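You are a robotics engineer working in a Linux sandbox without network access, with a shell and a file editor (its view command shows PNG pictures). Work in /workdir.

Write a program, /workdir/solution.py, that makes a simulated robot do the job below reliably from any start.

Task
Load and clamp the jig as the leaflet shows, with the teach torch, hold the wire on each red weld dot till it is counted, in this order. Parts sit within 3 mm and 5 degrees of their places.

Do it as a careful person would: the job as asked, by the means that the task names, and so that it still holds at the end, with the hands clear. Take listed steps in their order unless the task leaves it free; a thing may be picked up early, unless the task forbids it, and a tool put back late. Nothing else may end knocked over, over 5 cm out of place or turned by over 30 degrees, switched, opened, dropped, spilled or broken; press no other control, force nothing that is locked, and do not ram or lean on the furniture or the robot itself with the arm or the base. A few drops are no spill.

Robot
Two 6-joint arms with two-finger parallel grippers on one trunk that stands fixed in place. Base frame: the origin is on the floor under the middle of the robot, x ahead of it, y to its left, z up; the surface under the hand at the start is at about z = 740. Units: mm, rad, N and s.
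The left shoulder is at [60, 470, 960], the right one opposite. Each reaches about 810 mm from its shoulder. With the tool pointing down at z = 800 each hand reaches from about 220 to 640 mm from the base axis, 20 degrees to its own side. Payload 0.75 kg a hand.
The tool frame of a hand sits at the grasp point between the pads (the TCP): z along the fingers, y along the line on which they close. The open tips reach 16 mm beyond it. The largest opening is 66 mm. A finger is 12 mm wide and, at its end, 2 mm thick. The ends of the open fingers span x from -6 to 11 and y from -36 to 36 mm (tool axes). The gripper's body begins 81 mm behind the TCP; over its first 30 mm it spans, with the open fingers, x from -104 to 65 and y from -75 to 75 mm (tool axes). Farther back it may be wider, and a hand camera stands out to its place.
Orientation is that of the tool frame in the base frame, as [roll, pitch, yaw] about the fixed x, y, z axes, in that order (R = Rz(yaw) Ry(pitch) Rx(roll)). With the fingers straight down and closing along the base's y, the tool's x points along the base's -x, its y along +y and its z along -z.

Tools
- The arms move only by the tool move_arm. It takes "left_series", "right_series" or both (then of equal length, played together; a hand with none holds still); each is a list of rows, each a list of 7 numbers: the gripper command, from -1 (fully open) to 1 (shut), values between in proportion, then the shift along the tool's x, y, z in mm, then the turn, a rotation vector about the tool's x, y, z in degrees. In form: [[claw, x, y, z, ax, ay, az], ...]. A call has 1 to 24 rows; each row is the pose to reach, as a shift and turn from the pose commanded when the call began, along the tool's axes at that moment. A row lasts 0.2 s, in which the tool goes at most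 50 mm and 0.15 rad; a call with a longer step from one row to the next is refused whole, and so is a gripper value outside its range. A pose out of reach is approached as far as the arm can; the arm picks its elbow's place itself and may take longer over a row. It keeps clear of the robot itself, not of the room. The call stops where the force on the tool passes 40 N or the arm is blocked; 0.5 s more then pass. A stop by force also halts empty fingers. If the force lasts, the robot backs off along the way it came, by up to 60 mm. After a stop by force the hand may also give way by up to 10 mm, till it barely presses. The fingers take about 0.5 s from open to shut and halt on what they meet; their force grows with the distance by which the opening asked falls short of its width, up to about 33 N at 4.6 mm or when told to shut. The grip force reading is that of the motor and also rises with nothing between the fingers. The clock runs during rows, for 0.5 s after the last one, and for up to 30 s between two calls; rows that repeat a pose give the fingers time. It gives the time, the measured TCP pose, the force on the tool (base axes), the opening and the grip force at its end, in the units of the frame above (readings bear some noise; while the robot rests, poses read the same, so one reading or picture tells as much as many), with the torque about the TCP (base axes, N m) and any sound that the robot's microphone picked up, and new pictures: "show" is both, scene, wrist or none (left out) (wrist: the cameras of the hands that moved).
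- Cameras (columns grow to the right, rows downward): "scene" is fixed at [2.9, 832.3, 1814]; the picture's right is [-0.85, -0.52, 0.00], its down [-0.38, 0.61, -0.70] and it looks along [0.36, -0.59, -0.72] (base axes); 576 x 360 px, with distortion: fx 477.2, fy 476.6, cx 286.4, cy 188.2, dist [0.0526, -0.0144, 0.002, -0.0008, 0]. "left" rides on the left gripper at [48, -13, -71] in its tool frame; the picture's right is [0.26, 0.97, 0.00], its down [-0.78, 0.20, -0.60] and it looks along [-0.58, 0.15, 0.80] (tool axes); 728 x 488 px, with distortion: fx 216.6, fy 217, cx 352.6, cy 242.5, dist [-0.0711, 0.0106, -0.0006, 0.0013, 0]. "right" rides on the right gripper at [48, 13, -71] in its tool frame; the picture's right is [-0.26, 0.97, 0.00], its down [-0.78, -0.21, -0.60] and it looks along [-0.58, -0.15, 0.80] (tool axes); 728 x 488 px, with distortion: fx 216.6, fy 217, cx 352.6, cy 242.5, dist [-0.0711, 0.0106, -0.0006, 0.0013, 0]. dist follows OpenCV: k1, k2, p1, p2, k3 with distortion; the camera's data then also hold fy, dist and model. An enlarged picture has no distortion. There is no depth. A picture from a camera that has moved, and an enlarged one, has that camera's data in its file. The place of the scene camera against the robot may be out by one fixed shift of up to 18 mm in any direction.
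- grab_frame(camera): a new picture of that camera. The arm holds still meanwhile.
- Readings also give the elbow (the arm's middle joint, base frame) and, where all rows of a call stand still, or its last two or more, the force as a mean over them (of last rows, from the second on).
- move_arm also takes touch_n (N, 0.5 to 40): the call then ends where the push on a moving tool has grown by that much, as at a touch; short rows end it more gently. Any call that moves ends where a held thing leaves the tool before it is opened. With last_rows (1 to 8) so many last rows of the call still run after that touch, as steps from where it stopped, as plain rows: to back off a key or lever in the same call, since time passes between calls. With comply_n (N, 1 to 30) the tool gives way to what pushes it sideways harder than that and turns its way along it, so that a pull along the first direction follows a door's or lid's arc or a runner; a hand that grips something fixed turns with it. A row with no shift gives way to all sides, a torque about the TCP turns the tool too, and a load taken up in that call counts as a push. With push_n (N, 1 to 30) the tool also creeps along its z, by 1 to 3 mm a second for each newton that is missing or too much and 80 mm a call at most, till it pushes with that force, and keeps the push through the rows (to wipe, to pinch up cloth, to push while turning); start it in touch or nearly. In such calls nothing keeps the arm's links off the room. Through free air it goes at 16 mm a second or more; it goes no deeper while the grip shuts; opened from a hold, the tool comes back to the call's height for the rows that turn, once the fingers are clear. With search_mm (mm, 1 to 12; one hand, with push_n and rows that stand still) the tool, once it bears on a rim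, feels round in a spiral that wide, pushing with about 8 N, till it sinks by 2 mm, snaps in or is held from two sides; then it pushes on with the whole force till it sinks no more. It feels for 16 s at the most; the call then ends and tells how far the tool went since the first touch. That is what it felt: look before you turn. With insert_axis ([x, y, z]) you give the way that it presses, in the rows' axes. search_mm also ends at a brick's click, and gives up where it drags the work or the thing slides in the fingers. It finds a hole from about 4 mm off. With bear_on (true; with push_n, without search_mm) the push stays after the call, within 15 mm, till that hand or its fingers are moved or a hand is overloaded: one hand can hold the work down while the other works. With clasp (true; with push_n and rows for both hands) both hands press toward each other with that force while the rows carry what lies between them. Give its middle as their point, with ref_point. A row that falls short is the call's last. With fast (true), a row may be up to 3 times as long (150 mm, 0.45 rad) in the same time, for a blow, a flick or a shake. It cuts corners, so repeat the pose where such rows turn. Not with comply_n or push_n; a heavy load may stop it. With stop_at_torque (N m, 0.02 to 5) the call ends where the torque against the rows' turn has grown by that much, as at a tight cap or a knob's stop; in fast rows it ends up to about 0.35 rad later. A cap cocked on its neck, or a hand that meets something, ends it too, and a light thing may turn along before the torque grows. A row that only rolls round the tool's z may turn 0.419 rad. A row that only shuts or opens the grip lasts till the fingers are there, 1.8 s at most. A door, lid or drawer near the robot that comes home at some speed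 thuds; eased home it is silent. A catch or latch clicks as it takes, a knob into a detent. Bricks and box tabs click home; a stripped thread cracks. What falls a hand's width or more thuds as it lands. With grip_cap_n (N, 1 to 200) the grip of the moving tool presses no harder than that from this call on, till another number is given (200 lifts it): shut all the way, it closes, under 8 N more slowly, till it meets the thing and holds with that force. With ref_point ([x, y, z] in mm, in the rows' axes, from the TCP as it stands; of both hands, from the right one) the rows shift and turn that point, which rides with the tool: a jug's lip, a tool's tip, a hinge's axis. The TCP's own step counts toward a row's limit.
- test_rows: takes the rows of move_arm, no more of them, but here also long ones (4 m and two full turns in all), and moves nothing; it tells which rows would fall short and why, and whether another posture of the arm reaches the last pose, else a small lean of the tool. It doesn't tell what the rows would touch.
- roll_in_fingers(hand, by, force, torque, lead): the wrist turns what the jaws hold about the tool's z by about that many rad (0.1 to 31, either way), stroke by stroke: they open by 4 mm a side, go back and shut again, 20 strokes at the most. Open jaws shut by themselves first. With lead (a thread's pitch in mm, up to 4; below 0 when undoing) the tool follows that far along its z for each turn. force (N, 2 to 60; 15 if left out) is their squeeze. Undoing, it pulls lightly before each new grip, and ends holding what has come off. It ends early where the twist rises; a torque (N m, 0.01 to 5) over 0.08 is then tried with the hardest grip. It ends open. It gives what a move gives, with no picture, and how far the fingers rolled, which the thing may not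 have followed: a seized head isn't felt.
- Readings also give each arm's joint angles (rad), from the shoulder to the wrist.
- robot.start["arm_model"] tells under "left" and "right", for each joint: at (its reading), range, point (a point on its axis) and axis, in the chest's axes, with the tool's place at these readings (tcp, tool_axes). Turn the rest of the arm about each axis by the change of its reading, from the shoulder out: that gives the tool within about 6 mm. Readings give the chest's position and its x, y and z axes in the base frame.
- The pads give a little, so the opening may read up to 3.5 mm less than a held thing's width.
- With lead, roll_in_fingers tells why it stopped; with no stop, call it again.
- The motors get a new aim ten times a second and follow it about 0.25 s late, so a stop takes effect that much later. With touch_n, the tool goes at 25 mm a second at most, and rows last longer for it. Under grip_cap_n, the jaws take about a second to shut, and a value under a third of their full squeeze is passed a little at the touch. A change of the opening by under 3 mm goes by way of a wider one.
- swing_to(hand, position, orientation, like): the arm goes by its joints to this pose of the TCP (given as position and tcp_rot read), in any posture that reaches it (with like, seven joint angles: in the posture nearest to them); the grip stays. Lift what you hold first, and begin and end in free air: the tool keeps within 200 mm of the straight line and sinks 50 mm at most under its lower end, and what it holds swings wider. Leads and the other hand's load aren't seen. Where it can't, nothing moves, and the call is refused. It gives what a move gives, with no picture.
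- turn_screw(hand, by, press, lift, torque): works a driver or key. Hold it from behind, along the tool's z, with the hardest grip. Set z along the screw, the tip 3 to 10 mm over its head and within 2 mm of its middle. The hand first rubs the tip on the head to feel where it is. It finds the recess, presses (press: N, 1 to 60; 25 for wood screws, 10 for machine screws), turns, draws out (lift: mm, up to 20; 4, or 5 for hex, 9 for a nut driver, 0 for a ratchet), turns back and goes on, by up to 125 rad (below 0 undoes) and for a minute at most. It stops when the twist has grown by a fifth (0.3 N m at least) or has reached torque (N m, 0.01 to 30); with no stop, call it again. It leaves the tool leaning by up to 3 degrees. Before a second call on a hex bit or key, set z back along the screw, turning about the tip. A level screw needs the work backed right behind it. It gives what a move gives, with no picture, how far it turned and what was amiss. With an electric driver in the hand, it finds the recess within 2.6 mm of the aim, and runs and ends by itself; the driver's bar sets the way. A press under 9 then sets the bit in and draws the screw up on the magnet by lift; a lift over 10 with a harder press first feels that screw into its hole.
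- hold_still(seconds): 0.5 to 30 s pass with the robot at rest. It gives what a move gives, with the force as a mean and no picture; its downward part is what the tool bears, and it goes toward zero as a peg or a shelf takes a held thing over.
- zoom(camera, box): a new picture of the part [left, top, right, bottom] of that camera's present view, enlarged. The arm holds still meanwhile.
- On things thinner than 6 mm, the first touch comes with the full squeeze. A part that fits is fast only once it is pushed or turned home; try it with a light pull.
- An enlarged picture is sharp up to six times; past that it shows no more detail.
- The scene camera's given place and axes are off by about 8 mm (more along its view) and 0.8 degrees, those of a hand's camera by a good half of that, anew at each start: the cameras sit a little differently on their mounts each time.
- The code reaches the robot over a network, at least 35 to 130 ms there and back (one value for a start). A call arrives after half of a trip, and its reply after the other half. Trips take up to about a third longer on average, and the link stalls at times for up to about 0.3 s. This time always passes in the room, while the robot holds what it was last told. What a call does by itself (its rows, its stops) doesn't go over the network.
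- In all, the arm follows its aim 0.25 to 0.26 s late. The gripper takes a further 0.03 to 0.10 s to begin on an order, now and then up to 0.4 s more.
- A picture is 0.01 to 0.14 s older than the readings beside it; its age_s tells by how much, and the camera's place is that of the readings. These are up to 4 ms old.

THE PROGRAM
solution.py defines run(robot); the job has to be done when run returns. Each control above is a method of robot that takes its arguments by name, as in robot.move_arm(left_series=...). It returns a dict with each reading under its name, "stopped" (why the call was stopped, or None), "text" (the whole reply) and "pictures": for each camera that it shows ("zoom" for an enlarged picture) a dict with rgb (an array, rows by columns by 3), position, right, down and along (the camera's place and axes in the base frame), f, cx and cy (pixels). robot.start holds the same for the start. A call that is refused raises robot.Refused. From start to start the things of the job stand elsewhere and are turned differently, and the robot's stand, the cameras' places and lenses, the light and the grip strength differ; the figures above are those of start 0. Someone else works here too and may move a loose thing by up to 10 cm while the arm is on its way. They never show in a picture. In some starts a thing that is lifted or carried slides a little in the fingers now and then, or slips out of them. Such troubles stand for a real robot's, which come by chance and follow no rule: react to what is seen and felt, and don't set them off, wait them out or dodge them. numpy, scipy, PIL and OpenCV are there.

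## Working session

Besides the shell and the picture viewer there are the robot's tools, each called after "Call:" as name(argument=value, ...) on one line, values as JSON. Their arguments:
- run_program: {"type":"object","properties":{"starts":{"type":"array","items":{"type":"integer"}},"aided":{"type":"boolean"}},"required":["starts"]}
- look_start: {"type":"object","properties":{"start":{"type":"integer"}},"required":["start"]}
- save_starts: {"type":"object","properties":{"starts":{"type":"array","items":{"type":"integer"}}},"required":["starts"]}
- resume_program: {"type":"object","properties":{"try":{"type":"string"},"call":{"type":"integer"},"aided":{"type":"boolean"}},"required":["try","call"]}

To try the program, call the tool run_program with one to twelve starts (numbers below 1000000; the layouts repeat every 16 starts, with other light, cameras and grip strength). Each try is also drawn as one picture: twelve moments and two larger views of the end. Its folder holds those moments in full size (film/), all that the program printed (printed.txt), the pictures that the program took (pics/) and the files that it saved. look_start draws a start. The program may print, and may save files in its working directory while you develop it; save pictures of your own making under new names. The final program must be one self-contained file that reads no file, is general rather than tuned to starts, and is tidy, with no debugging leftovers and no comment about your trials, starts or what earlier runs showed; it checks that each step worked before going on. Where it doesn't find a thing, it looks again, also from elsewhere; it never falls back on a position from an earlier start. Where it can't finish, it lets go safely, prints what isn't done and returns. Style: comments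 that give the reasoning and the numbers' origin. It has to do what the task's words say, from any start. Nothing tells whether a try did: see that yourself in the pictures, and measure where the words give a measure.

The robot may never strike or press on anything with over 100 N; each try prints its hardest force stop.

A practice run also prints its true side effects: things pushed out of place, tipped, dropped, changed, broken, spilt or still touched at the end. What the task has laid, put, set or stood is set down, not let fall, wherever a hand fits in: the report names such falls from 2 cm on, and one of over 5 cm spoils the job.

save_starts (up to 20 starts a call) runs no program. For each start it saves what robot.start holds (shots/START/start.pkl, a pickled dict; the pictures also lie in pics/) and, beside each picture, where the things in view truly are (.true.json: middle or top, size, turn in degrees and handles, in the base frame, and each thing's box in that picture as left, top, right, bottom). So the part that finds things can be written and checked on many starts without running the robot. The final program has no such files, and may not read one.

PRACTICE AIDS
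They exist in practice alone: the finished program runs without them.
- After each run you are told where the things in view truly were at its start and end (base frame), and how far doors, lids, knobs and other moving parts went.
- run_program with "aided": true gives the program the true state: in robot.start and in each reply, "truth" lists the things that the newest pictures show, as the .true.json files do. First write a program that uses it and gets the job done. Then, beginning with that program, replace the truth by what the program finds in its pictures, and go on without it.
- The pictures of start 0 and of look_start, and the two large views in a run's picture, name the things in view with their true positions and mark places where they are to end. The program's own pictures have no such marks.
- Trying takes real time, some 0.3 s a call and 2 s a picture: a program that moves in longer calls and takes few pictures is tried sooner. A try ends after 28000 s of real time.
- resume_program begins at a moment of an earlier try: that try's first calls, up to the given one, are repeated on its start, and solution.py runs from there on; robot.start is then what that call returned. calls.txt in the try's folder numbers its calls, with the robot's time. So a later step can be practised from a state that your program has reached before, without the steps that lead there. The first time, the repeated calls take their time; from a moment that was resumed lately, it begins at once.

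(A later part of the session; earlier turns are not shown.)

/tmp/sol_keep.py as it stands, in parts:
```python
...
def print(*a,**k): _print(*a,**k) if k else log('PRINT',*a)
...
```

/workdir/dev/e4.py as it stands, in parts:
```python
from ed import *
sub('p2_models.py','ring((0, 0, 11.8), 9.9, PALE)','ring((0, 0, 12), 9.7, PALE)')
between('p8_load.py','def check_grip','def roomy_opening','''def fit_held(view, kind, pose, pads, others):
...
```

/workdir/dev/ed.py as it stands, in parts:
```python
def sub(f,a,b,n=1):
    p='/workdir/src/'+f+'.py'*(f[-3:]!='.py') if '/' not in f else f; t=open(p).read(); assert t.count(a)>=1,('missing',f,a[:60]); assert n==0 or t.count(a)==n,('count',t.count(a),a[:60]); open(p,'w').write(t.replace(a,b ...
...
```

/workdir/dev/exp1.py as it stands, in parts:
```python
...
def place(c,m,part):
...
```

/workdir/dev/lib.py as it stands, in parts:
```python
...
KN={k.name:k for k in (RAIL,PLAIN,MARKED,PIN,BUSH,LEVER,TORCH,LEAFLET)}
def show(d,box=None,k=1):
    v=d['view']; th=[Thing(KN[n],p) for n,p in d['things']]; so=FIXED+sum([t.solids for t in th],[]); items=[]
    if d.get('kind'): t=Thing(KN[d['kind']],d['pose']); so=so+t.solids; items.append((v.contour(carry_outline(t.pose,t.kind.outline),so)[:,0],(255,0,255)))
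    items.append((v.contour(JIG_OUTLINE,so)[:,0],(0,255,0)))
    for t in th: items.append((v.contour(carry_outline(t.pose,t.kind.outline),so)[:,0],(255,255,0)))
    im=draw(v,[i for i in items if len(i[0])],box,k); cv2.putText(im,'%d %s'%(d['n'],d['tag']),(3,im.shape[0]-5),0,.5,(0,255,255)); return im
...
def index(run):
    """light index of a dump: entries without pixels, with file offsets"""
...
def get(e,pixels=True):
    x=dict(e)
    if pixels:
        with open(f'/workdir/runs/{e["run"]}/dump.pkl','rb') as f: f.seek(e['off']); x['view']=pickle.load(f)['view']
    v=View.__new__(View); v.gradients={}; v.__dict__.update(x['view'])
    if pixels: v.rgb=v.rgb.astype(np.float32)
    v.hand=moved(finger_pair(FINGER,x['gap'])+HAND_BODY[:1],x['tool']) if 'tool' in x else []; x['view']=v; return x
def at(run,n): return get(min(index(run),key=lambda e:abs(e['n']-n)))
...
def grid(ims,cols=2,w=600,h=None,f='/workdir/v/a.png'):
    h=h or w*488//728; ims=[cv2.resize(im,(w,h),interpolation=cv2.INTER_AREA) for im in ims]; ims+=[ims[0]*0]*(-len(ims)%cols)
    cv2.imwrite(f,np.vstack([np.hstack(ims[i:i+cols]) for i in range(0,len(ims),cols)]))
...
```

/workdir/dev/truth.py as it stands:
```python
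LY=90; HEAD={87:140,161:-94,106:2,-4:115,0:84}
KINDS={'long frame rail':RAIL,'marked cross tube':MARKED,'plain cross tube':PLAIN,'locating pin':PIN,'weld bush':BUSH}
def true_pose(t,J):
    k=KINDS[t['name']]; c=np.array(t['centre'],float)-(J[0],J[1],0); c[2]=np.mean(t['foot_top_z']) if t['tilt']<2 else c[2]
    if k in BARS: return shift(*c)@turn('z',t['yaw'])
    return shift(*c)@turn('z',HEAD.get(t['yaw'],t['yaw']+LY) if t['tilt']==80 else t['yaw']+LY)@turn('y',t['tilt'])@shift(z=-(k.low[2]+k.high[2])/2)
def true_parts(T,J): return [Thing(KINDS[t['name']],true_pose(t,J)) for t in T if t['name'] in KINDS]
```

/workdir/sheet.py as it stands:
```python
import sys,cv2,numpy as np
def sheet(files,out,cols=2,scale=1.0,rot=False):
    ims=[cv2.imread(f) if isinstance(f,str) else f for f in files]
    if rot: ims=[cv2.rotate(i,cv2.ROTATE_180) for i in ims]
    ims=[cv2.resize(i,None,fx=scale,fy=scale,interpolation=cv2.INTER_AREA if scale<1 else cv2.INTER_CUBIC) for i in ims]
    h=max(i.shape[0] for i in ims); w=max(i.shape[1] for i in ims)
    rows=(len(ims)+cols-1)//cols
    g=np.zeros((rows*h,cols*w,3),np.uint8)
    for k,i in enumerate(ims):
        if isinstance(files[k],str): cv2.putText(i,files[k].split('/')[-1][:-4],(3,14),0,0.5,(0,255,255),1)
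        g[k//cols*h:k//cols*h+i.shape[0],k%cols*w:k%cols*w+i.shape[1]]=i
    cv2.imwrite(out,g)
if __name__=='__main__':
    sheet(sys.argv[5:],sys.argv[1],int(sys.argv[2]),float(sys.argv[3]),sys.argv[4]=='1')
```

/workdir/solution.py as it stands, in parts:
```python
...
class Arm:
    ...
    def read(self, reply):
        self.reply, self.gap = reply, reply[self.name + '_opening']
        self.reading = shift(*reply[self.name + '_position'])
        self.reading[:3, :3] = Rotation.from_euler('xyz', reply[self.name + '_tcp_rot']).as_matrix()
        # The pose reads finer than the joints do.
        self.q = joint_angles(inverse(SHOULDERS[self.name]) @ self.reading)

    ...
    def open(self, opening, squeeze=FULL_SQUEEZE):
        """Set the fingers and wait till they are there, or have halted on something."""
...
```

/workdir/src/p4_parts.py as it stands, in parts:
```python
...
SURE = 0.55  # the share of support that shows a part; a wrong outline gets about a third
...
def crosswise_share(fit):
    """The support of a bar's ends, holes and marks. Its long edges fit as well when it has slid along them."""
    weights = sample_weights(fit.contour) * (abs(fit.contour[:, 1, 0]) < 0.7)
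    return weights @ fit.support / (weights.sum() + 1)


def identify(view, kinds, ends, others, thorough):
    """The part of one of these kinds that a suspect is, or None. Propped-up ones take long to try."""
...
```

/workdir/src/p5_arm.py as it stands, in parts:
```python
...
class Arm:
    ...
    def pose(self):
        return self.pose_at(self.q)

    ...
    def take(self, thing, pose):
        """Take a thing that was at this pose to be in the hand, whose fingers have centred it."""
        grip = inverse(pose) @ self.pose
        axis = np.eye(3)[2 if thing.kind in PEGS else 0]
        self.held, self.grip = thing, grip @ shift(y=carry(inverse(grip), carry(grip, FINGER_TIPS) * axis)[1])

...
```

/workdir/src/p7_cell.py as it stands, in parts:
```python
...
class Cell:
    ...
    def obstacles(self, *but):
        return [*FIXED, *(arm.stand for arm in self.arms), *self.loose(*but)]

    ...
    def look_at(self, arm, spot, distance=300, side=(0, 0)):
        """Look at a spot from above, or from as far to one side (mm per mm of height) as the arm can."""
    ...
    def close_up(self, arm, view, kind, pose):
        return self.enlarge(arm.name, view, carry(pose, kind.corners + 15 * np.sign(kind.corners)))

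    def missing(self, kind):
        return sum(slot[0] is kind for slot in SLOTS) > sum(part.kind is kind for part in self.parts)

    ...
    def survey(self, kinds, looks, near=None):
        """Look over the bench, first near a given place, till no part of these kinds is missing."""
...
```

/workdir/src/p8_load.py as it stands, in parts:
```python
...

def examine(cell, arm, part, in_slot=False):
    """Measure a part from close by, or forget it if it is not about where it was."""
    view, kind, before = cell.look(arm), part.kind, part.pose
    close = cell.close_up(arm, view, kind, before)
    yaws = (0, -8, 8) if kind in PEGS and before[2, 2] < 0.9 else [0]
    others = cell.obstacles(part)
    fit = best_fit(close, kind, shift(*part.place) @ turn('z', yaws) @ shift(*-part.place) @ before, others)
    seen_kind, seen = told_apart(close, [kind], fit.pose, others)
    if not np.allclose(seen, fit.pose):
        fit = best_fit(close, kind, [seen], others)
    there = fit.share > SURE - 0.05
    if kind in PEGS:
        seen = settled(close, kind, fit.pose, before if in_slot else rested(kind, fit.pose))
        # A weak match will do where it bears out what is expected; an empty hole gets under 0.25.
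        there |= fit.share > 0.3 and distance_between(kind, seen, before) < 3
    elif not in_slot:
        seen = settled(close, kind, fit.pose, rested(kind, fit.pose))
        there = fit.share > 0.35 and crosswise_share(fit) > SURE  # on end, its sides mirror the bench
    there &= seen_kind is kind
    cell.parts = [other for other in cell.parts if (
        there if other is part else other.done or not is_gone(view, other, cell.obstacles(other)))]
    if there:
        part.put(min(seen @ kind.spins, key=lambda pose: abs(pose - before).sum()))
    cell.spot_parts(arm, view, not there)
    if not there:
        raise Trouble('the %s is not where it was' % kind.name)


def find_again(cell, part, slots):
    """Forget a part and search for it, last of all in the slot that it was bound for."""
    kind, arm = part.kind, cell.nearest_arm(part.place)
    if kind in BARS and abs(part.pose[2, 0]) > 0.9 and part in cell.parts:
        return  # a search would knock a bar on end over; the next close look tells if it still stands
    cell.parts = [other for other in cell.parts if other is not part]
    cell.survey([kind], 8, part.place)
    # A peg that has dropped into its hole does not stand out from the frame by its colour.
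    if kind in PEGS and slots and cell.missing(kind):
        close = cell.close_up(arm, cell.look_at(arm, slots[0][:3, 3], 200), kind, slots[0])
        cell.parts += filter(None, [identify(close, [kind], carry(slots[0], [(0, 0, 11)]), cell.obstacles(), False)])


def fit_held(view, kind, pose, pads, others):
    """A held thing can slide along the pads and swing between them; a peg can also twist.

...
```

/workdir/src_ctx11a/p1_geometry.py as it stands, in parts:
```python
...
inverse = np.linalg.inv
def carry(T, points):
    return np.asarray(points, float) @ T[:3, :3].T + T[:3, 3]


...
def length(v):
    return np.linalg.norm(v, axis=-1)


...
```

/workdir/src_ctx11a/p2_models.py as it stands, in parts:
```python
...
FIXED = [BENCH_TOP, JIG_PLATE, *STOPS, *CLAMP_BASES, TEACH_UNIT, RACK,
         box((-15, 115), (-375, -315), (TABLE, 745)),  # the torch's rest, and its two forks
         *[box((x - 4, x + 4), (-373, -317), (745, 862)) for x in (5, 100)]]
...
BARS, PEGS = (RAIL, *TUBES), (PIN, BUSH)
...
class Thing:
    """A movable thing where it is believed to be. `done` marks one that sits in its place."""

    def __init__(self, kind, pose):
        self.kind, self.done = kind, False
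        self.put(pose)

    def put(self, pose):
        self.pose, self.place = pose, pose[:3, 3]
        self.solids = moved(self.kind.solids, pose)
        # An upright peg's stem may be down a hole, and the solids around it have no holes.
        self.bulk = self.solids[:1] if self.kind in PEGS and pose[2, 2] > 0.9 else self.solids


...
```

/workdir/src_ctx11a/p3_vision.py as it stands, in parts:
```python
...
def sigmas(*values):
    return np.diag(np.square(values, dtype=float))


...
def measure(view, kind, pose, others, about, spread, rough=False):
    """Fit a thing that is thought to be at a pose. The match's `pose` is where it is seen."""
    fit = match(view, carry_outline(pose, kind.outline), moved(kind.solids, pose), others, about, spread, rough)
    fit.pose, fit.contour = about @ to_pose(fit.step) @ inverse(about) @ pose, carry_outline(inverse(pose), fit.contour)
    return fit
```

```bash
cd /workdir/dev; export OMP_NUM_THREADS=1 OPENBLAS_NUM_THREADS=1; cp -r ../src ../src_ctx12a; cat ed.py; grep -H "slipped" ../runs/01[6-9]_start*/log.txt ../runs/02[03]_start*/log.txt | cut -c1-150; for s in 161 164 169 173; do grep -E "DROP|slipped" ../runs/024_start$s/log.txt | cut -c1-100; done; cat t_route.py
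```

```text
def sub(f,a,b,n=1):
    p='/workdir/src/'+f+'.py'*(f[-3:]!='.py') if '/' not in f else f; t=open(p).read(); assert t.count(a)>=1,('missing',f,a[:60]); assert n==0 or t.count(a)==n,('count',t.count(a),a[:60]); open(p,'w').write(t.replace(a,b))
def between(f,a,b,new):
    p='/workdir/src/'+f+'.py'*(f[-3:]!='.py') if '/' not in f else f; t=open(p).read(); i=t.index(a); j=t.index(b,i) if b else len(t); open(p,'w').write(t[:i]+new+t[j:])
../runs/019_start131/log.txt:[293 1411] PRINT Trying again: the plain tube slipped out of the fingers.
../runs/023_start143/log.txt:[313 1130] PRINT Trying again: the marked tube slipped out of the fingers.
../runs/023_start154/log.txt:[167 663] PRINT Trying again: the marked tube slipped out of the fingers.
[116 583] DROP bush [-81. -73. 895.]
[119 586] PRINT Trying again: the bush slipped out of the fingers.
[327 1291] DROP plain tube [-144.  214.  827.]
[330 1295] PRINT Trying again: the plain tube slipped out of the fingers.
[348 1375] DROP plain tube [-125.  234.  865.]
[351 1380] PRINT Trying again: the plain tube slipped out of the fingers.
[208 838] DROP plain tube [-156.  197.  839.]
[211 842] PRINT Trying again: the plain tube slipped out of the fingers.
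[264 1037] DROP marked tube [-181.  182.  781.]
[267 1041] PRINT Trying again: the marked tube slipped out of the fingers.
[422 1567] DROP bush [-121.  -66.  897.]
[425 1570] PRINT Trying again: the bush slipped out of the fingers.
[171 639] DROP plain tube [-174.  105.  838.]
[174 644] PRINT Trying again: the plain tube slipped out of the fingers.
[336 1187] DROP pin [  -4. -119.  861.]
[339 1191] PRINT Trying again: the pin slipped out of the fingers.
[465 1663] DROP bush [ 55. -84. 838.]
[468 1669] PRINT Trying again: the bush slipped out of the fingers.
[132 551] DROP marked tube [-63. 120. 839.]
[135 555] PRINT Trying again: the marked tube slipped out of the fingers.
[296 1093] DROP pin [ -11. -128.  846.]
[299 1096] PRINT Trying again: the pin slipped out of the fingers.
[400 1472] DROP pin [  2.   2. 851.]
[403 1476] PRINT Trying again: the pin slipped out of the fingers.
from t3 import *
import lib
for s in map(int,sys.argv[1:]):
    arms,parts,oth=world(s); r=R(); r.start=pickle.load(open(f'/workdir/shots/{s}/start.pkl','rb')); c=Cell(r); c.arms=arms; c.leaflet=oth[-2]; c.parts=parts; out=[]
    def go(p,slots):
        for i in range(4):
            m=plan_move(arms,p,slots,c.obstacles(p))
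            if not m: break
            a=m.arm; a.q=a.joints_for(shift(z=45)@m.source@m.grip); a.held=p; a.grip=m.grip; a.opening=0; L=[]
            def spy(x,*y,**k):
                if not y and isinstance(x,list) and isinstance(x[0],tuple): L.extend(round(t[0]) for t in x)
                return max(x,*y,**k)
            lib.max=spy
            try: C=c.route(a,a.joints_for(shift(z=ENTRY[p.kind]*m.in_jig+30)@m.target@m.grip)); top=max((a.pose_at(q)@inverse(a.grip))[2,3] for q in subdivide([a.q]+C))
            except Trouble: top=9999
            del lib.max
            if top>890: out.append('%s %.0f %s'%(p.kind.name[:2],top,L))
            a.held=None; p.put(levelled(p.kind,m.target))
            if (distance_between(p.kind,p.pose,slots[0])<4 if slots else True): break
    for p in parts:
        if p.kind is BUSH and in_the_way(p): go(p,[])
    for i,(k,tg) in enumerate(SLOTS):
        cc=[p for p in parts if p.kind is k and not p.done]
        if not cc: continue
        p=min(cc,key=lambda p:length(p.place-tg[:3,3])); go(p,[tg]+([SLOTS[1][1]] if i==0 else [])); p.put(tg); p.done=True
    print(s,*out,flush=True)
```

```bash
cd /workdir/dev; export OMP_NUM_THREADS=1 OPENBLAS_NUM_THREADS=1; cat > tmp.py <<'E'
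from ed import *
sub('p2_models','''    """A movable thing where it is believed to be. `done` marks one that sits in its place."""

    def __init__(self, kind, pose):
        self.kind, self.done = kind, False
''','''    """A movable thing where it is believed to be."""

    def __init__(self, kind, pose):
        self.kind = kind
        self.done = False  # whether it sits in its place
        self.troubles = 0  # how many tries to take it up have failed where it is
''')
sub('p5_arm','''        grip = inverse(pose) @ self.pose
        axis''','''        grip, thing.troubles = inverse(pose) @ self.pose, 0
        axis''')
sub('p8_load','''def examine(cell, arm, part, in_slot=False):''','''def on_end(part):
    return part.kind in BARS and abs(part.pose[2, 0]) > 0.9


def examine(cell, arm, part, in_slot=False):''')
sub('p8_load','''        there = fit.share > 0.35 and crosswise_share(fit) > SURE  # on end, its sides mirror the bench
''','''        there = fit.share > 0.35  # on end, its sides mirror the bench
        if crosswise_share(fit) < SURE and not on_end(part):
            # It may have slid along itself. But if a search has already led back to this place,
            # it is the view that fails to show its ends, and that tells only its place sideways.
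            there &= part.troubles > 0
            seen = measure(close, kind, before, others, before, sigmas(0.2, 2, 1, 0.2, 0.2, 0.4)).pose
''')
sub('p8_load','''    if kind in BARS and abs(part.pose[2, 0]) > 0.9 and part in cell.parts:
        return  # a search would knock a bar on end over; the next close look tells if it still stands
    cell.parts = [other for other in cell.parts if other is not part]
    cell.survey([kind], 8, part.place)
''','''    part.troubles += 1
    if on_end(part) and part in cell.parts and part.troubles < 3:
        return  # a search would knock a bar on end over; the next try tells if it still stands
    cell.parts = [other for other in cell.parts if other is not part]
    for looks in (8, 24):
        cell.survey([kind], looks, part.place)
''')
sub('p8_load','''    # A peg that has dropped into its hole does not stand out from the frame by its colour.
    if kind in PEGS and slots and cell.missing(kind):
        close = cell.close_up(arm, cell.look_at(arm, slots[0][:3, 3], 200), kind, slots[0])
        cell.parts += filter(None, [identify(close, [kind], carry(slots[0], [(0, 0, 11)]), cell.obstacles(), False)])
''','''        # A peg that has dropped into its hole does not stand out from the frame by its colour.
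        if kind in PEGS and slots and cell.missing(kind):
            close = cell.close_up(arm, cell.look_at(arm, slots[0][:3, 3], 200), kind, slots[0])
            cell.parts += filter(None, [identify(close, [kind], carry(slots[0], [(0, 0, 11)]), cell.obstacles(), False)])
    for other in cell.parts:
        if other.kind is kind and length(other.place - part.place) < 4:
            other.troubles = part.troubles
''')
E
python tmp.py; cat > tmp.py <<'E'
from lib import *
for run,n,name in (('024_start171',88,'rail'),('024_start171',109,'rail'),('024_start171',76,'rail')):
    z=at(run,n); kind=KN[name]; v=z['view']; th=[Thing(KN[a],p) for a,p in z['things']]
    part=min([t for t in th if t.kind is kind],key=lambda t:length(t.place[:2]-(132,122)))
    others=FIXED+sum([t.solids for t in th if t is not part],[])
    f=measure(v, kind, part.pose, others, part.pose, sigmas(0.2, 2, 1, 0.2, 0.2, 0.4)); print(z['tag'],f.share,crosswise_share(f),f.step)
E
python tmp.py; cat ../src/p9_clamps.py ../src/pa_torch.py
```

```text
zoom 0.6298744693618298 0.5821080531105489 [ 0.02  1.06  0.13  0.03 -0.05 -0.07]
zoom 0.6522063375484081 0.6113271474622546 [-0.01  1.37  0.4   0.12  0.12 -0.21]
zoom 0.3824099407789871 0.11007685170454136 [ 0.02 -1.06 -0.36  0.    0.04 -0.1 ]


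# ------------------------------------------------------------------ shutting the clamps

def read_lever(cell, arm, view, k):
    """The angle by which a clamp is seen to be open."""
    lever, quadrant = cell.levers[k], QUADRANTS[k]
    close = cell.enlarge(arm.name, view, carry(lever_pose(quadrant, 0), box((-75, 55), (-20, 20), (-30, 75)).points))
    poses = lever_pose(quadrant, np.arange(0, LEVER_OPEN + 1, 10))
    fit = max((measure(close, LEVER, pose, cell.obstacles(lever), pose, sigmas(1, 1, 1, 0.3, 3, 0.3)) for pose in poses),
              key=lambda fit: fit.evidence)
    if fit.share < 0.6:
        raise Trouble("a clamp's handle is not seen")
    angle = -to_step(inverse(poses[0]) @ fit.pose)[4]
    lever.put(lever_pose(quadrant, angle))
    return angle


# In a stretched arm the friction of shoulder and elbow adds up to a reading of over 40 N, which
# stops the call, if they turn opposite ways. So in a stroke the elbow turns along with the shoulder.
ELBOW_SHARE = 0.25
# Where a lever can be held (x and z in its frame), its width there, and the angle to take it to.
# The soft wrist trails by some 10 degrees of the lever's turn, so the handle is taken beyond shut.
HANDLE, PAD = [(-6.6, 54, 16.5, -10), (-5.2, 42, 16.5, -10)], [(40.5, -5, 13, 25)]


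def plan_stroke(arm, quadrant, place, start, obstacles):
    """The cost, the arm, its tool's poses and the place, to turn a lever that it holds at that place.

    Handle and pad are round, so the fingers may close on them from any side, and the lever can
    swing between the pads. The wrist only rises or sinks, and the hand swings from it.
    """
    def tool(angle, lean):
        return lever_pose(quadrant, angle) @ shift(x, 0, z) @ turn('z', spin) @ hold(0, 0, lean, 4)

    def elbow(angle, lean):
        return arm.joints_for(tool(angle, lean))[..., 1:3] @ (-ELBOW_SHARE, 1)

    x, z, width, end = place
    angles, step = np.linspace(start, end, 2 + int((start - end) / 4), retstep=True)
    spin, lean = combinations(range(0, 360, 15), range(-160, 161, 3))
    kept, strokes = elbow(start, lean), [tool(start, lean)]
    costs = np.sin(np.radians(spin)) ** 2 + 0.3 * (end > 0)
    for angle in angles[1:]:
        lean = lean + step * np.cos(np.radians(spin))
        for _ in range(4):
            miss, slope = elbow(angle, lean) - kept, elbow(angle, lean + 0.5) - elbow(angle, lean - 0.5)
            lean = lean - np.clip(miss * slope / (slope ** 2 + 0.01), -2, 2)
        strokes.append(tool(angle, lean))
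        costs += miss ** 2 / 10
    strokes, best = np.stack(strokes, 1), (np.inf,)
    costs += reach_cost(arm, strokes).mean(1)
    # The lever's other end is in the way too; only at the ends of the stroke do the fingers open.
    far_end = [solid for solid in LEVER.solids if solid.distance(np.array([x, 0, z])) > 25]
    checks = [(0, 8), (-1, 8)] + [(k, 0) for k in range(3, len(angles) - 1, 3)]
    for i in np.argsort(costs):
        for k, wider in checks:
            if costs[i] < best[0]:
                around = obstacles + moved(far_end, lever_pose(quadrant, angles[k]))
                costs[i] += 2 * crowding(strokes[i, k], width + wider, around) / len(checks)
        if costs[i] < best[0]:
            best = costs[i], arm, strokes[i], place
    return best if len(best) > 1 else None


def swing_lever(cell, lever, arm, tools, width):
    """Grip a lever, lightly so that it can swing, and take it along these tool poses or till it clicks."""
    hover(cell, arm, tools[0])
    cell.look(arm)
    grasp(arm, tools[0], width, cell.obstacles(lever), 14)
    for pace in (0.35, 0.2, 0.15):
        path = arm.joints_for(tools[length(tools[:, :3, 3] - arm.pose[:3, 3]).argmin():])
        path[:, 2] = ELBOW_SHARE * path[:, 1]
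        arm.goal = arm.q
        if (arm.follow(subdivide([arm.q, *path - path[0] + arm.q], pace), free=False)
                or arm.reply.get('heard') or 'left the tool' in arm.reply['stopped']):
            break
    arm.open(roomy_opening(arm.pose, width, cell.obstacles(lever)))
    rise(arm, 70)


def shut_clamp(cell, k):
    lever, quadrant = cell.levers[k], QUADRANTS[k]
    arm, angles = cell.nearest_arm(lever.place), []
    for side in ((0, 0), (0, 0.4), (0, -0.4), (-0.4, 0)) * 2:
        try:
            angle = read_lever(cell, arm, cell.look_at(arm, lever.place, 240, side), k)
            if angle < 3:
                return
            # An open handle may be at the end of the arm's reach; the pad then brings it up.
            strokes = [plan_stroke(other, quadrant, place, angle, cell.obstacles(lever))
                       for place in (HANDLE + PAD if angle > 60 else HANDLE) for other in cell.arms]
            strokes = sorted(filter(None, strokes), key=lambda stroke: stroke[0])
            if not strokes:
                raise Trouble('no hand can get at a clamp')
            # Where a stroke has left the lever as it was, the next best one is tried.
            _, arm, tools, (_, _, width, end) = strokes[sum(abs(angle - old) < 8 for old in angles) % len(strokes)]
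            angles.append(angle)
            swing_lever(cell, lever, arm, tools, width)
            lever.put(lever_pose(quadrant, max(end, 0)))
        except Trouble as error:
            print('Trying again: %s.' % error)
            recover(cell)
    raise Trouble('a clamp does not shut')


def shut_clamps(cell):
    """The farthest first, since a shut clamp's handle stands in the way."""
    places = [lever.place for lever in cell.levers]
    for k in np.argsort([-length(cell.nearest_arm(place).shoulder[:3, 3] - place) for place in places]):
        shut_clamp(cell, k)


# ------------------------------------------------------------------ teaching the dots

DOTS = np.array([(x * DOT, y * 117.5, FRAME) for x, y in ((-1, -1), (1, -1), (1, 1), (-1, 1))])
# The wire slides ahead by a millimetre or two as the handle gives way, so it is first aimed short of
# a dot. Where that does not count, the aim goes round the dot. In mm toward the handle, and aside.
AIMS = [(1, 0), (3, 0), (2, 3), (2, -3), (5, 0), (-1, 2), (-1, -2)]
# Once the jig is shut, the teach unit shows 'POINTS n/4'. These are the points of its display about
# the 'n/4', 1 mm apart, and the strokes of its digits, in mm to the right and down.
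DISPLAY = combinations([365], range(-220, -290, -1), range(855, 805, -1)).T
DIGITS = [[(6, 1), (3, 3), (2, 10), (3, 17), (6, 18), (10, 17), (11, 10), (10, 3), (6, 1)],
          [(2, 5), (7, 1), (7, 18), (2, 18), (12, 18)],
          [(2, 5), (4, 1), (9, 1), (11, 6), (2, 16), (2, 18), (12, 18)],
          [(2, 4), (4, 1), (9, 1), (11, 6), (6, 9), (11, 12), (10, 18), (4, 18), (1, 15)],
          [(10, 18), (10, 1), (8, 1), (1, 14), (13, 14)]]


def seen_count(cell, camera, view):
    """The count that a camera now sees on the teach unit, or -1 if it sees none."""
    view = cell.enlarge(camera, view, DISPLAY)
    face, scores = sample(view.rgb, view.project(DISPLAY))[:, 1].reshape(70, 50).T, []
    for digit in DIGITS:
        strokes = [np.add(digit, 3), np.array([(19, 22), (23, 3)]), np.add(DIGITS[4], (25, 3))]
        text = cv2.GaussianBlur(cv2.polylines(np.zeros((26, 43), np.float32), strokes, False, 1, 2), (0, 0), 1)
        whole, first = (cv2.matchTemplate(face[:, :end], text[:, :end], cv2.TM_CCOEFF_NORMED) for end in (None, -25))
        scores.append(np.minimum(whole, first).max())
    return np.argmax(scores) if max(scores) > 0.8 else -1  # the right digit scores 0.9, others 0.75 at most


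def read_count(cell, arm):
    """How many dots the teach unit has counted. The arm or the leaflet may hide it from the scene camera."""
    count = seen_count(cell, 'scene', cell.scene)
    for y, yaw in ((-200, -78), (-280, -68)):  # from here the hand's camera sees it beside the fingers
        if count < 0:
            cell.travel(arm, arm.joints_for(shift(-30, y, 1000) @ turn('z', yaw) @ hold(0, 0, 0)))
            count = max(seen_count(cell, 'scene', cell.scene), seen_count(cell, arm.name, cell.look(arm)))
    if count < 0:
        raise Trouble('the teach unit shows no count')
    return count


def plan_torch(arm, obstacles):
    """The grip on the torch, and its pose at each dot.

    The nozzle points down but some 25 degrees off plumb, as it does from a level handle: the arm
    then reaches farther, and the wire slides less when the handle gives way between the pads.
    """
    along, lean = combinations((-10, 0, 10), range(-14, 29, 7))
    grips, body = hold(along, -4, lean), TORCH.solids + moved(finger_pair(FINGER, 28), hold(0, -4, 0))
    yaw, slant = combinations(range(-170, 11, 6), range(18, 43, 3))
    poses = shift(*DOTS.T)[:, None] @ turn('z', yaw) @ turn('y', slant) @ inverse(WIRE)
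    tall = [solid for solid in obstacles if solid.high[2] > FRAME + 5]
    gaps = np.array([[clearance(moved(body, pose), tall) for pose in row] for row in poses])
    awkward = np.where(gaps > 6, 3 - gaps / 7, np.inf) + (yaw / 120) ** 2 + ((slant - 25) / 10) ** 2
    plans = []
    for grip, offset in zip(grips, along):
        tool = TORCH_AT_REST @ grip
        # The wrist must not take the long way round, which would wind the cable about the hand.
        rolls = (arm.joints_for(poses @ grip) - arm.joints_for(tool))[..., [3, 5]].sum(-1)
        costs = reach_cost(arm, poses @ grip, 25) + awkward + np.where(abs(rolls + yaw) < 120, 0, np.inf)
        cost = reach_cost(arm, tool[None])[0] + crowding(tool, 38, obstacles) + (offset / 10) ** 2
        plans.append((cost + costs.min(1).sum() / 2, grip, poses[range(len(DOTS)), costs.argmin(1)]))
    cost, grip, poses = min(plans, key=lambda plan: plan[0])
    if np.isinf(cost):
        raise Trouble('the torch cannot be brought to all dots')
    return grip, poses


def see_torch_at_rest(cell, arm):
    """Measure the torch from where the hand is, else from one side after another."""
    for side in [None, *SIDES]:
        view = cell.look_at(arm, TORCH_AT_REST[:3, 3], 220, side) if side else cell.look(arm)
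        fit = measure(view, TORCH, TORCH_AT_REST, cell.obstacles(cell.torch), TORCH_AT_REST, sigmas(4, 3, 3, 3, 2, 1))
        if fit.share > SURE and length(fit.step[1:3]) < 8 and length(fit.step[3:]) < 15:
            return cell.torch.put(fit.pose)
    raise Trouble('the torch is not seen in its rest')


def take_torch(cell, arm, grip):
    torch = cell.torch
    hover(cell, arm, TORCH_AT_REST @ grip)
    see_torch_at_rest(cell, arm)
    hover(cell, arm, torch.pose @ grip)
    grasp(arm, torch.pose @ grip, 28, cell.obstacles(torch))
    arm.take(torch, torch.pose)
    rise(arm, 35)
    check_grip(cell, arm)


def grip_at_wire(cell, arm):
    """The grip, put right at the wire, which is out of the hand camera's view.

    The flat pads keep the wire about midway between them, and the scene camera mostly sees the nozzle.
    """
    wire = inverse(arm.grip) @ WIRE
    wire = arm.pose @ shift(y=-wire[1, 3]) @ wire
    close = cell.enlarge('scene', cell.scene, carry(wire, NOZZLE.corners))
    fit = measure(close, NOZZLE, wire, cell.obstacles() + moved(hand_solids(arm.gap), arm.pose), wire,
                  sigmas(2.5, 2.5, 2.5, 0.5, 0.5, 0.1))
    return WIRE @ inverse(fit.pose if fit.share > 0.5 and len(fit.contour) > 35 else wire) @ arm.pose


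def touch_dot(cell, arm, pose, count):
    """Hold the wire on a dot, pressing a little more each time, and tell whether the count has risen."""
    cell.travel(arm, arm.joints_for(shift(z=20) @ pose @ arm.grip))
    check_grip(cell, arm)
    grip = grip_at_wire(cell, arm)
    tool, wire = pose @ grip, [carry(inverse(grip), WIRE[:3, 3])]
    # The shoulder alone brings it down, 1 mm for this turn; friction keeps the other joints as aimed.
    down, counted = np.array([0, 0.1, 0, 0, 0, 0]), False
    arm.reach(arm.pose_at(arm.joints_for(tool) - 4 * down), (0.8, 1.8), wire)
    for _ in range(7):
        arm.goal = arm.q
        path = subdivide([arm.q, arm.q + (1.5 + max(arm.miss(tool, wire)[1], 0)) * down], 0.06)
        arm.follow(path + path[-1:] * 6)  # with the call's end, 1.5 s at rest; the unit asks for 1 s
        depth = -arm.miss(tool, wire)[1]
        counted = depth > 0 and seen_count(cell, 'scene', cell.scene) > count
        if counted or depth > 4:
            break
    rise(arm, 20)
    return counted or read_count(cell, arm) > count


def return_torch(cell, arm):
    # The cable has been dragged across the rest. A bow round its outer side, 15 cm wide and 26 cm
    # high, lifts it out of the forks. It is given by the joints, which keeps the elbow well bent.
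    for bow in ((-15, -10, -15), (-7, 0, -15), (0, 0, 0)):
        cell.travel(arm, arm.joints_for(shift(z=35) @ TORCH_AT_REST @ arm.grip) + (*bow, 0, 0, 0))
    check_grip(cell, arm)
    arm.reach(shift(z=22) @ TORCH_AT_REST @ arm.grip, (1.5, 4))
    arm.slide(shift(z=-3) @ TORCH_AT_REST @ arm.grip, 4, free=False)
    arm.let_go()
    arm.open(46)
    rise(arm, 45)
    see_torch_at_rest(cell, arm)


def teach_dots(cell):
    arm = cell.nearest_arm(cell.torch.place)
    grip, poses = plan_torch(arm, cell.obstacles(cell.torch))
    for count in range(read_count(cell, arm), len(DOTS)):
        for aim in 2 * AIMS:
            try:
                if not arm.held:
                    take_torch(cell, arm, grip)
                if touch_dot(cell, arm, poses[count] @ shift(*aim), count):
                    break
            except Trouble as error:
                print('Trying again: %s.' % error)
                if not arm.held:
                    recover(cell)
        else:
            raise Trouble('only %d dots are counted' % count)


# ------------------------------------------------------------------ the job

def tidy_up(cell):
    for arm in cell.arms:
        for tries in range(3 if arm.held is cell.torch else 0):
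            try:
                return return_torch(cell, arm)
            except Trouble as error:
                if tries == 2 or not arm.held:
                    raise
                print('Trying again: %s.' % error)


def clear_hands(cell):
    recover(cell)
    cell.park(*cell.arms)


def succeeds(step, cell):
    try:
        step(cell)
        return True
    except Exception as error:  # whatever has gone wrong, the hands still have to let go safely
        print('Stopped: %s.' % error)
        return False


def run(robot):
    cell = Cell(robot)
    steps = [(Cell.find_jig, 'finding the jig'), (load_jig, 'loading the jig'),
             (shut_clamps, 'shutting the clamps'), (teach_dots, 'teaching the weld dots')]
    while steps and succeeds(steps[0][0], cell):
        steps.pop(0)
    # These are done however far the job has got.
    steps += [step for step in ((tidy_up, 'putting the torch back'), (clear_hands, 'taking the hands clear'))
              if not succeeds(step[0], cell)]
    print('Not done: %s.' % ', '.join(name for _, name in steps) if steps
          else 'The jig is loaded and clamped, and all four dots are counted.')
```

```bash
cd /workdir/dev; export OMP_NUM_THREADS=1 OPENBLAS_NUM_THREADS=1; ./build drops; (timeout 550 python mock.py 6 L > /tmp/m6.txt 2>&1 &) ; timeout 550 python mock.py 11 L 3 9 > /tmp/m11.txt 2>&1; sleep 20; cat /tmp/m6.txt /tmp/m11.txt; for k in 6 11; do ./lg /tmp/mock$k | grep -E "PRINT|DROP|END|Trace"; done; ./build; python -m pyflakes ../solution.py; python -c "
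import ast;ast.parse(open('/workdir/solution.py').read())"; wc -l ../solution.py; awk 'length>125' ../solution.py | wc -l
```

```text
end [0, 0, 0, 0, 0, 0, 0, 0, 0, 0, 0, 0] 927
end [0, 115, 221, 503, 293, 297, 232, 191, 219, 163, 136, 134] 892
184 DROP rail [14 5 841]
187 PRINT Trying again: the rail slipped out of the fingers.
227 DROP rail [-65 312 958]
230 PRINT Trying again: the rail slipped out of the fingers.
310 DROP plain tube [-9 367 843]
313 PRINT Trying again: the plain tube slipped out of the fingers.
595 PRINT The jig is loaded and clamped, and all four dots are counted.
595 END 927.0000000000024 [63 3] 133 856 MB
79 PRINT Trying again: the rail slipped out of the fingers.
419 PRINT Stopped: no picture shows the next rail.
422 PRINT Not done: loading the jig, shutting the clamps, teaching the weld dots.
422 END 892.3000000000002 [8] 162 850 MB
2203 ../solution.py
0
python3.13: No module named pyflakes
```

```bash
cd /workdir/dev; export OMP_NUM_THREADS=1 OPENBLAS_NUM_THREADS=1; ./lg /tmp/mock11 | head -24; ln -sfn /tmp/mock11 ../runs/mock11; rm -f /tmp/mock11/index.pkl; cat > tmp.py <<'E'
from lib import *
E=[e for e in index('mock11') if 80<=e['n']<=100 and e['tag']!='zoom'][:4]
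grid([show(get(e)) for e in E],2,600)
E
python tmp.py; rm ../runs/mock11
```

```text
19 spot left c(0.70 2.1) zooms 8 bu[-2 -203] ra[75 223]
28 spot right c(0.73 2.2) zooms 5 bu[84 18] bu[189 -113] pi[215 -88] ma[16 422] pl[-83 462] ra[-52 308]
33 spot right c(0.61 0.5) zooms 3 bu[-168 -318] pi[-109 -419] pi[-89 -287]
49 spot right c(0.70 0.4) zooms 1 ma[-175 100]
49 MOVE bush [84 18 780] tilt 0 r-10 -> [-93 240 764] cost 8
53 exam c(0.74 0.5) 0.89 mv 0.2 
63 grip c(0.65 0.5) 0.90/2 mv 0.5 [-92.9 239.9 779] 
67 MOVE rail [75 223 752] tilt 0 r+28@60 -> [58 0 768] cost 11
71 exam c(0.74 0.2) 0.94 mv 1.0 
79 !! the held thing left the tool 
79 PRINT Trying again: the rail slipped out of the fingers.
84 spot right c(0.68 0.2) zooms 1
87 spot right c(0.70 0.0) zooms 1
90 spot right c(0.60 0.4) zooms 1
95 spot right c(0.66 0.2) zooms 2
99 spot right c(0.66 0.3) zooms 2
103 spot right c(0.62 0.5) zooms 2
106 spot right c(0.57 0.1) zooms 1
109 spot right c(0.66 0.1) zooms 1
114 spot right c(0.64 0.1) zooms 3
118 spot right c(0.65 0.1) zooms 2
122 spot right c(0.65 0.2) zooms 2
126 spot right c(0.65 0.1) zooms 2
129 spot right c(0.65 0.1) zooms 1
```

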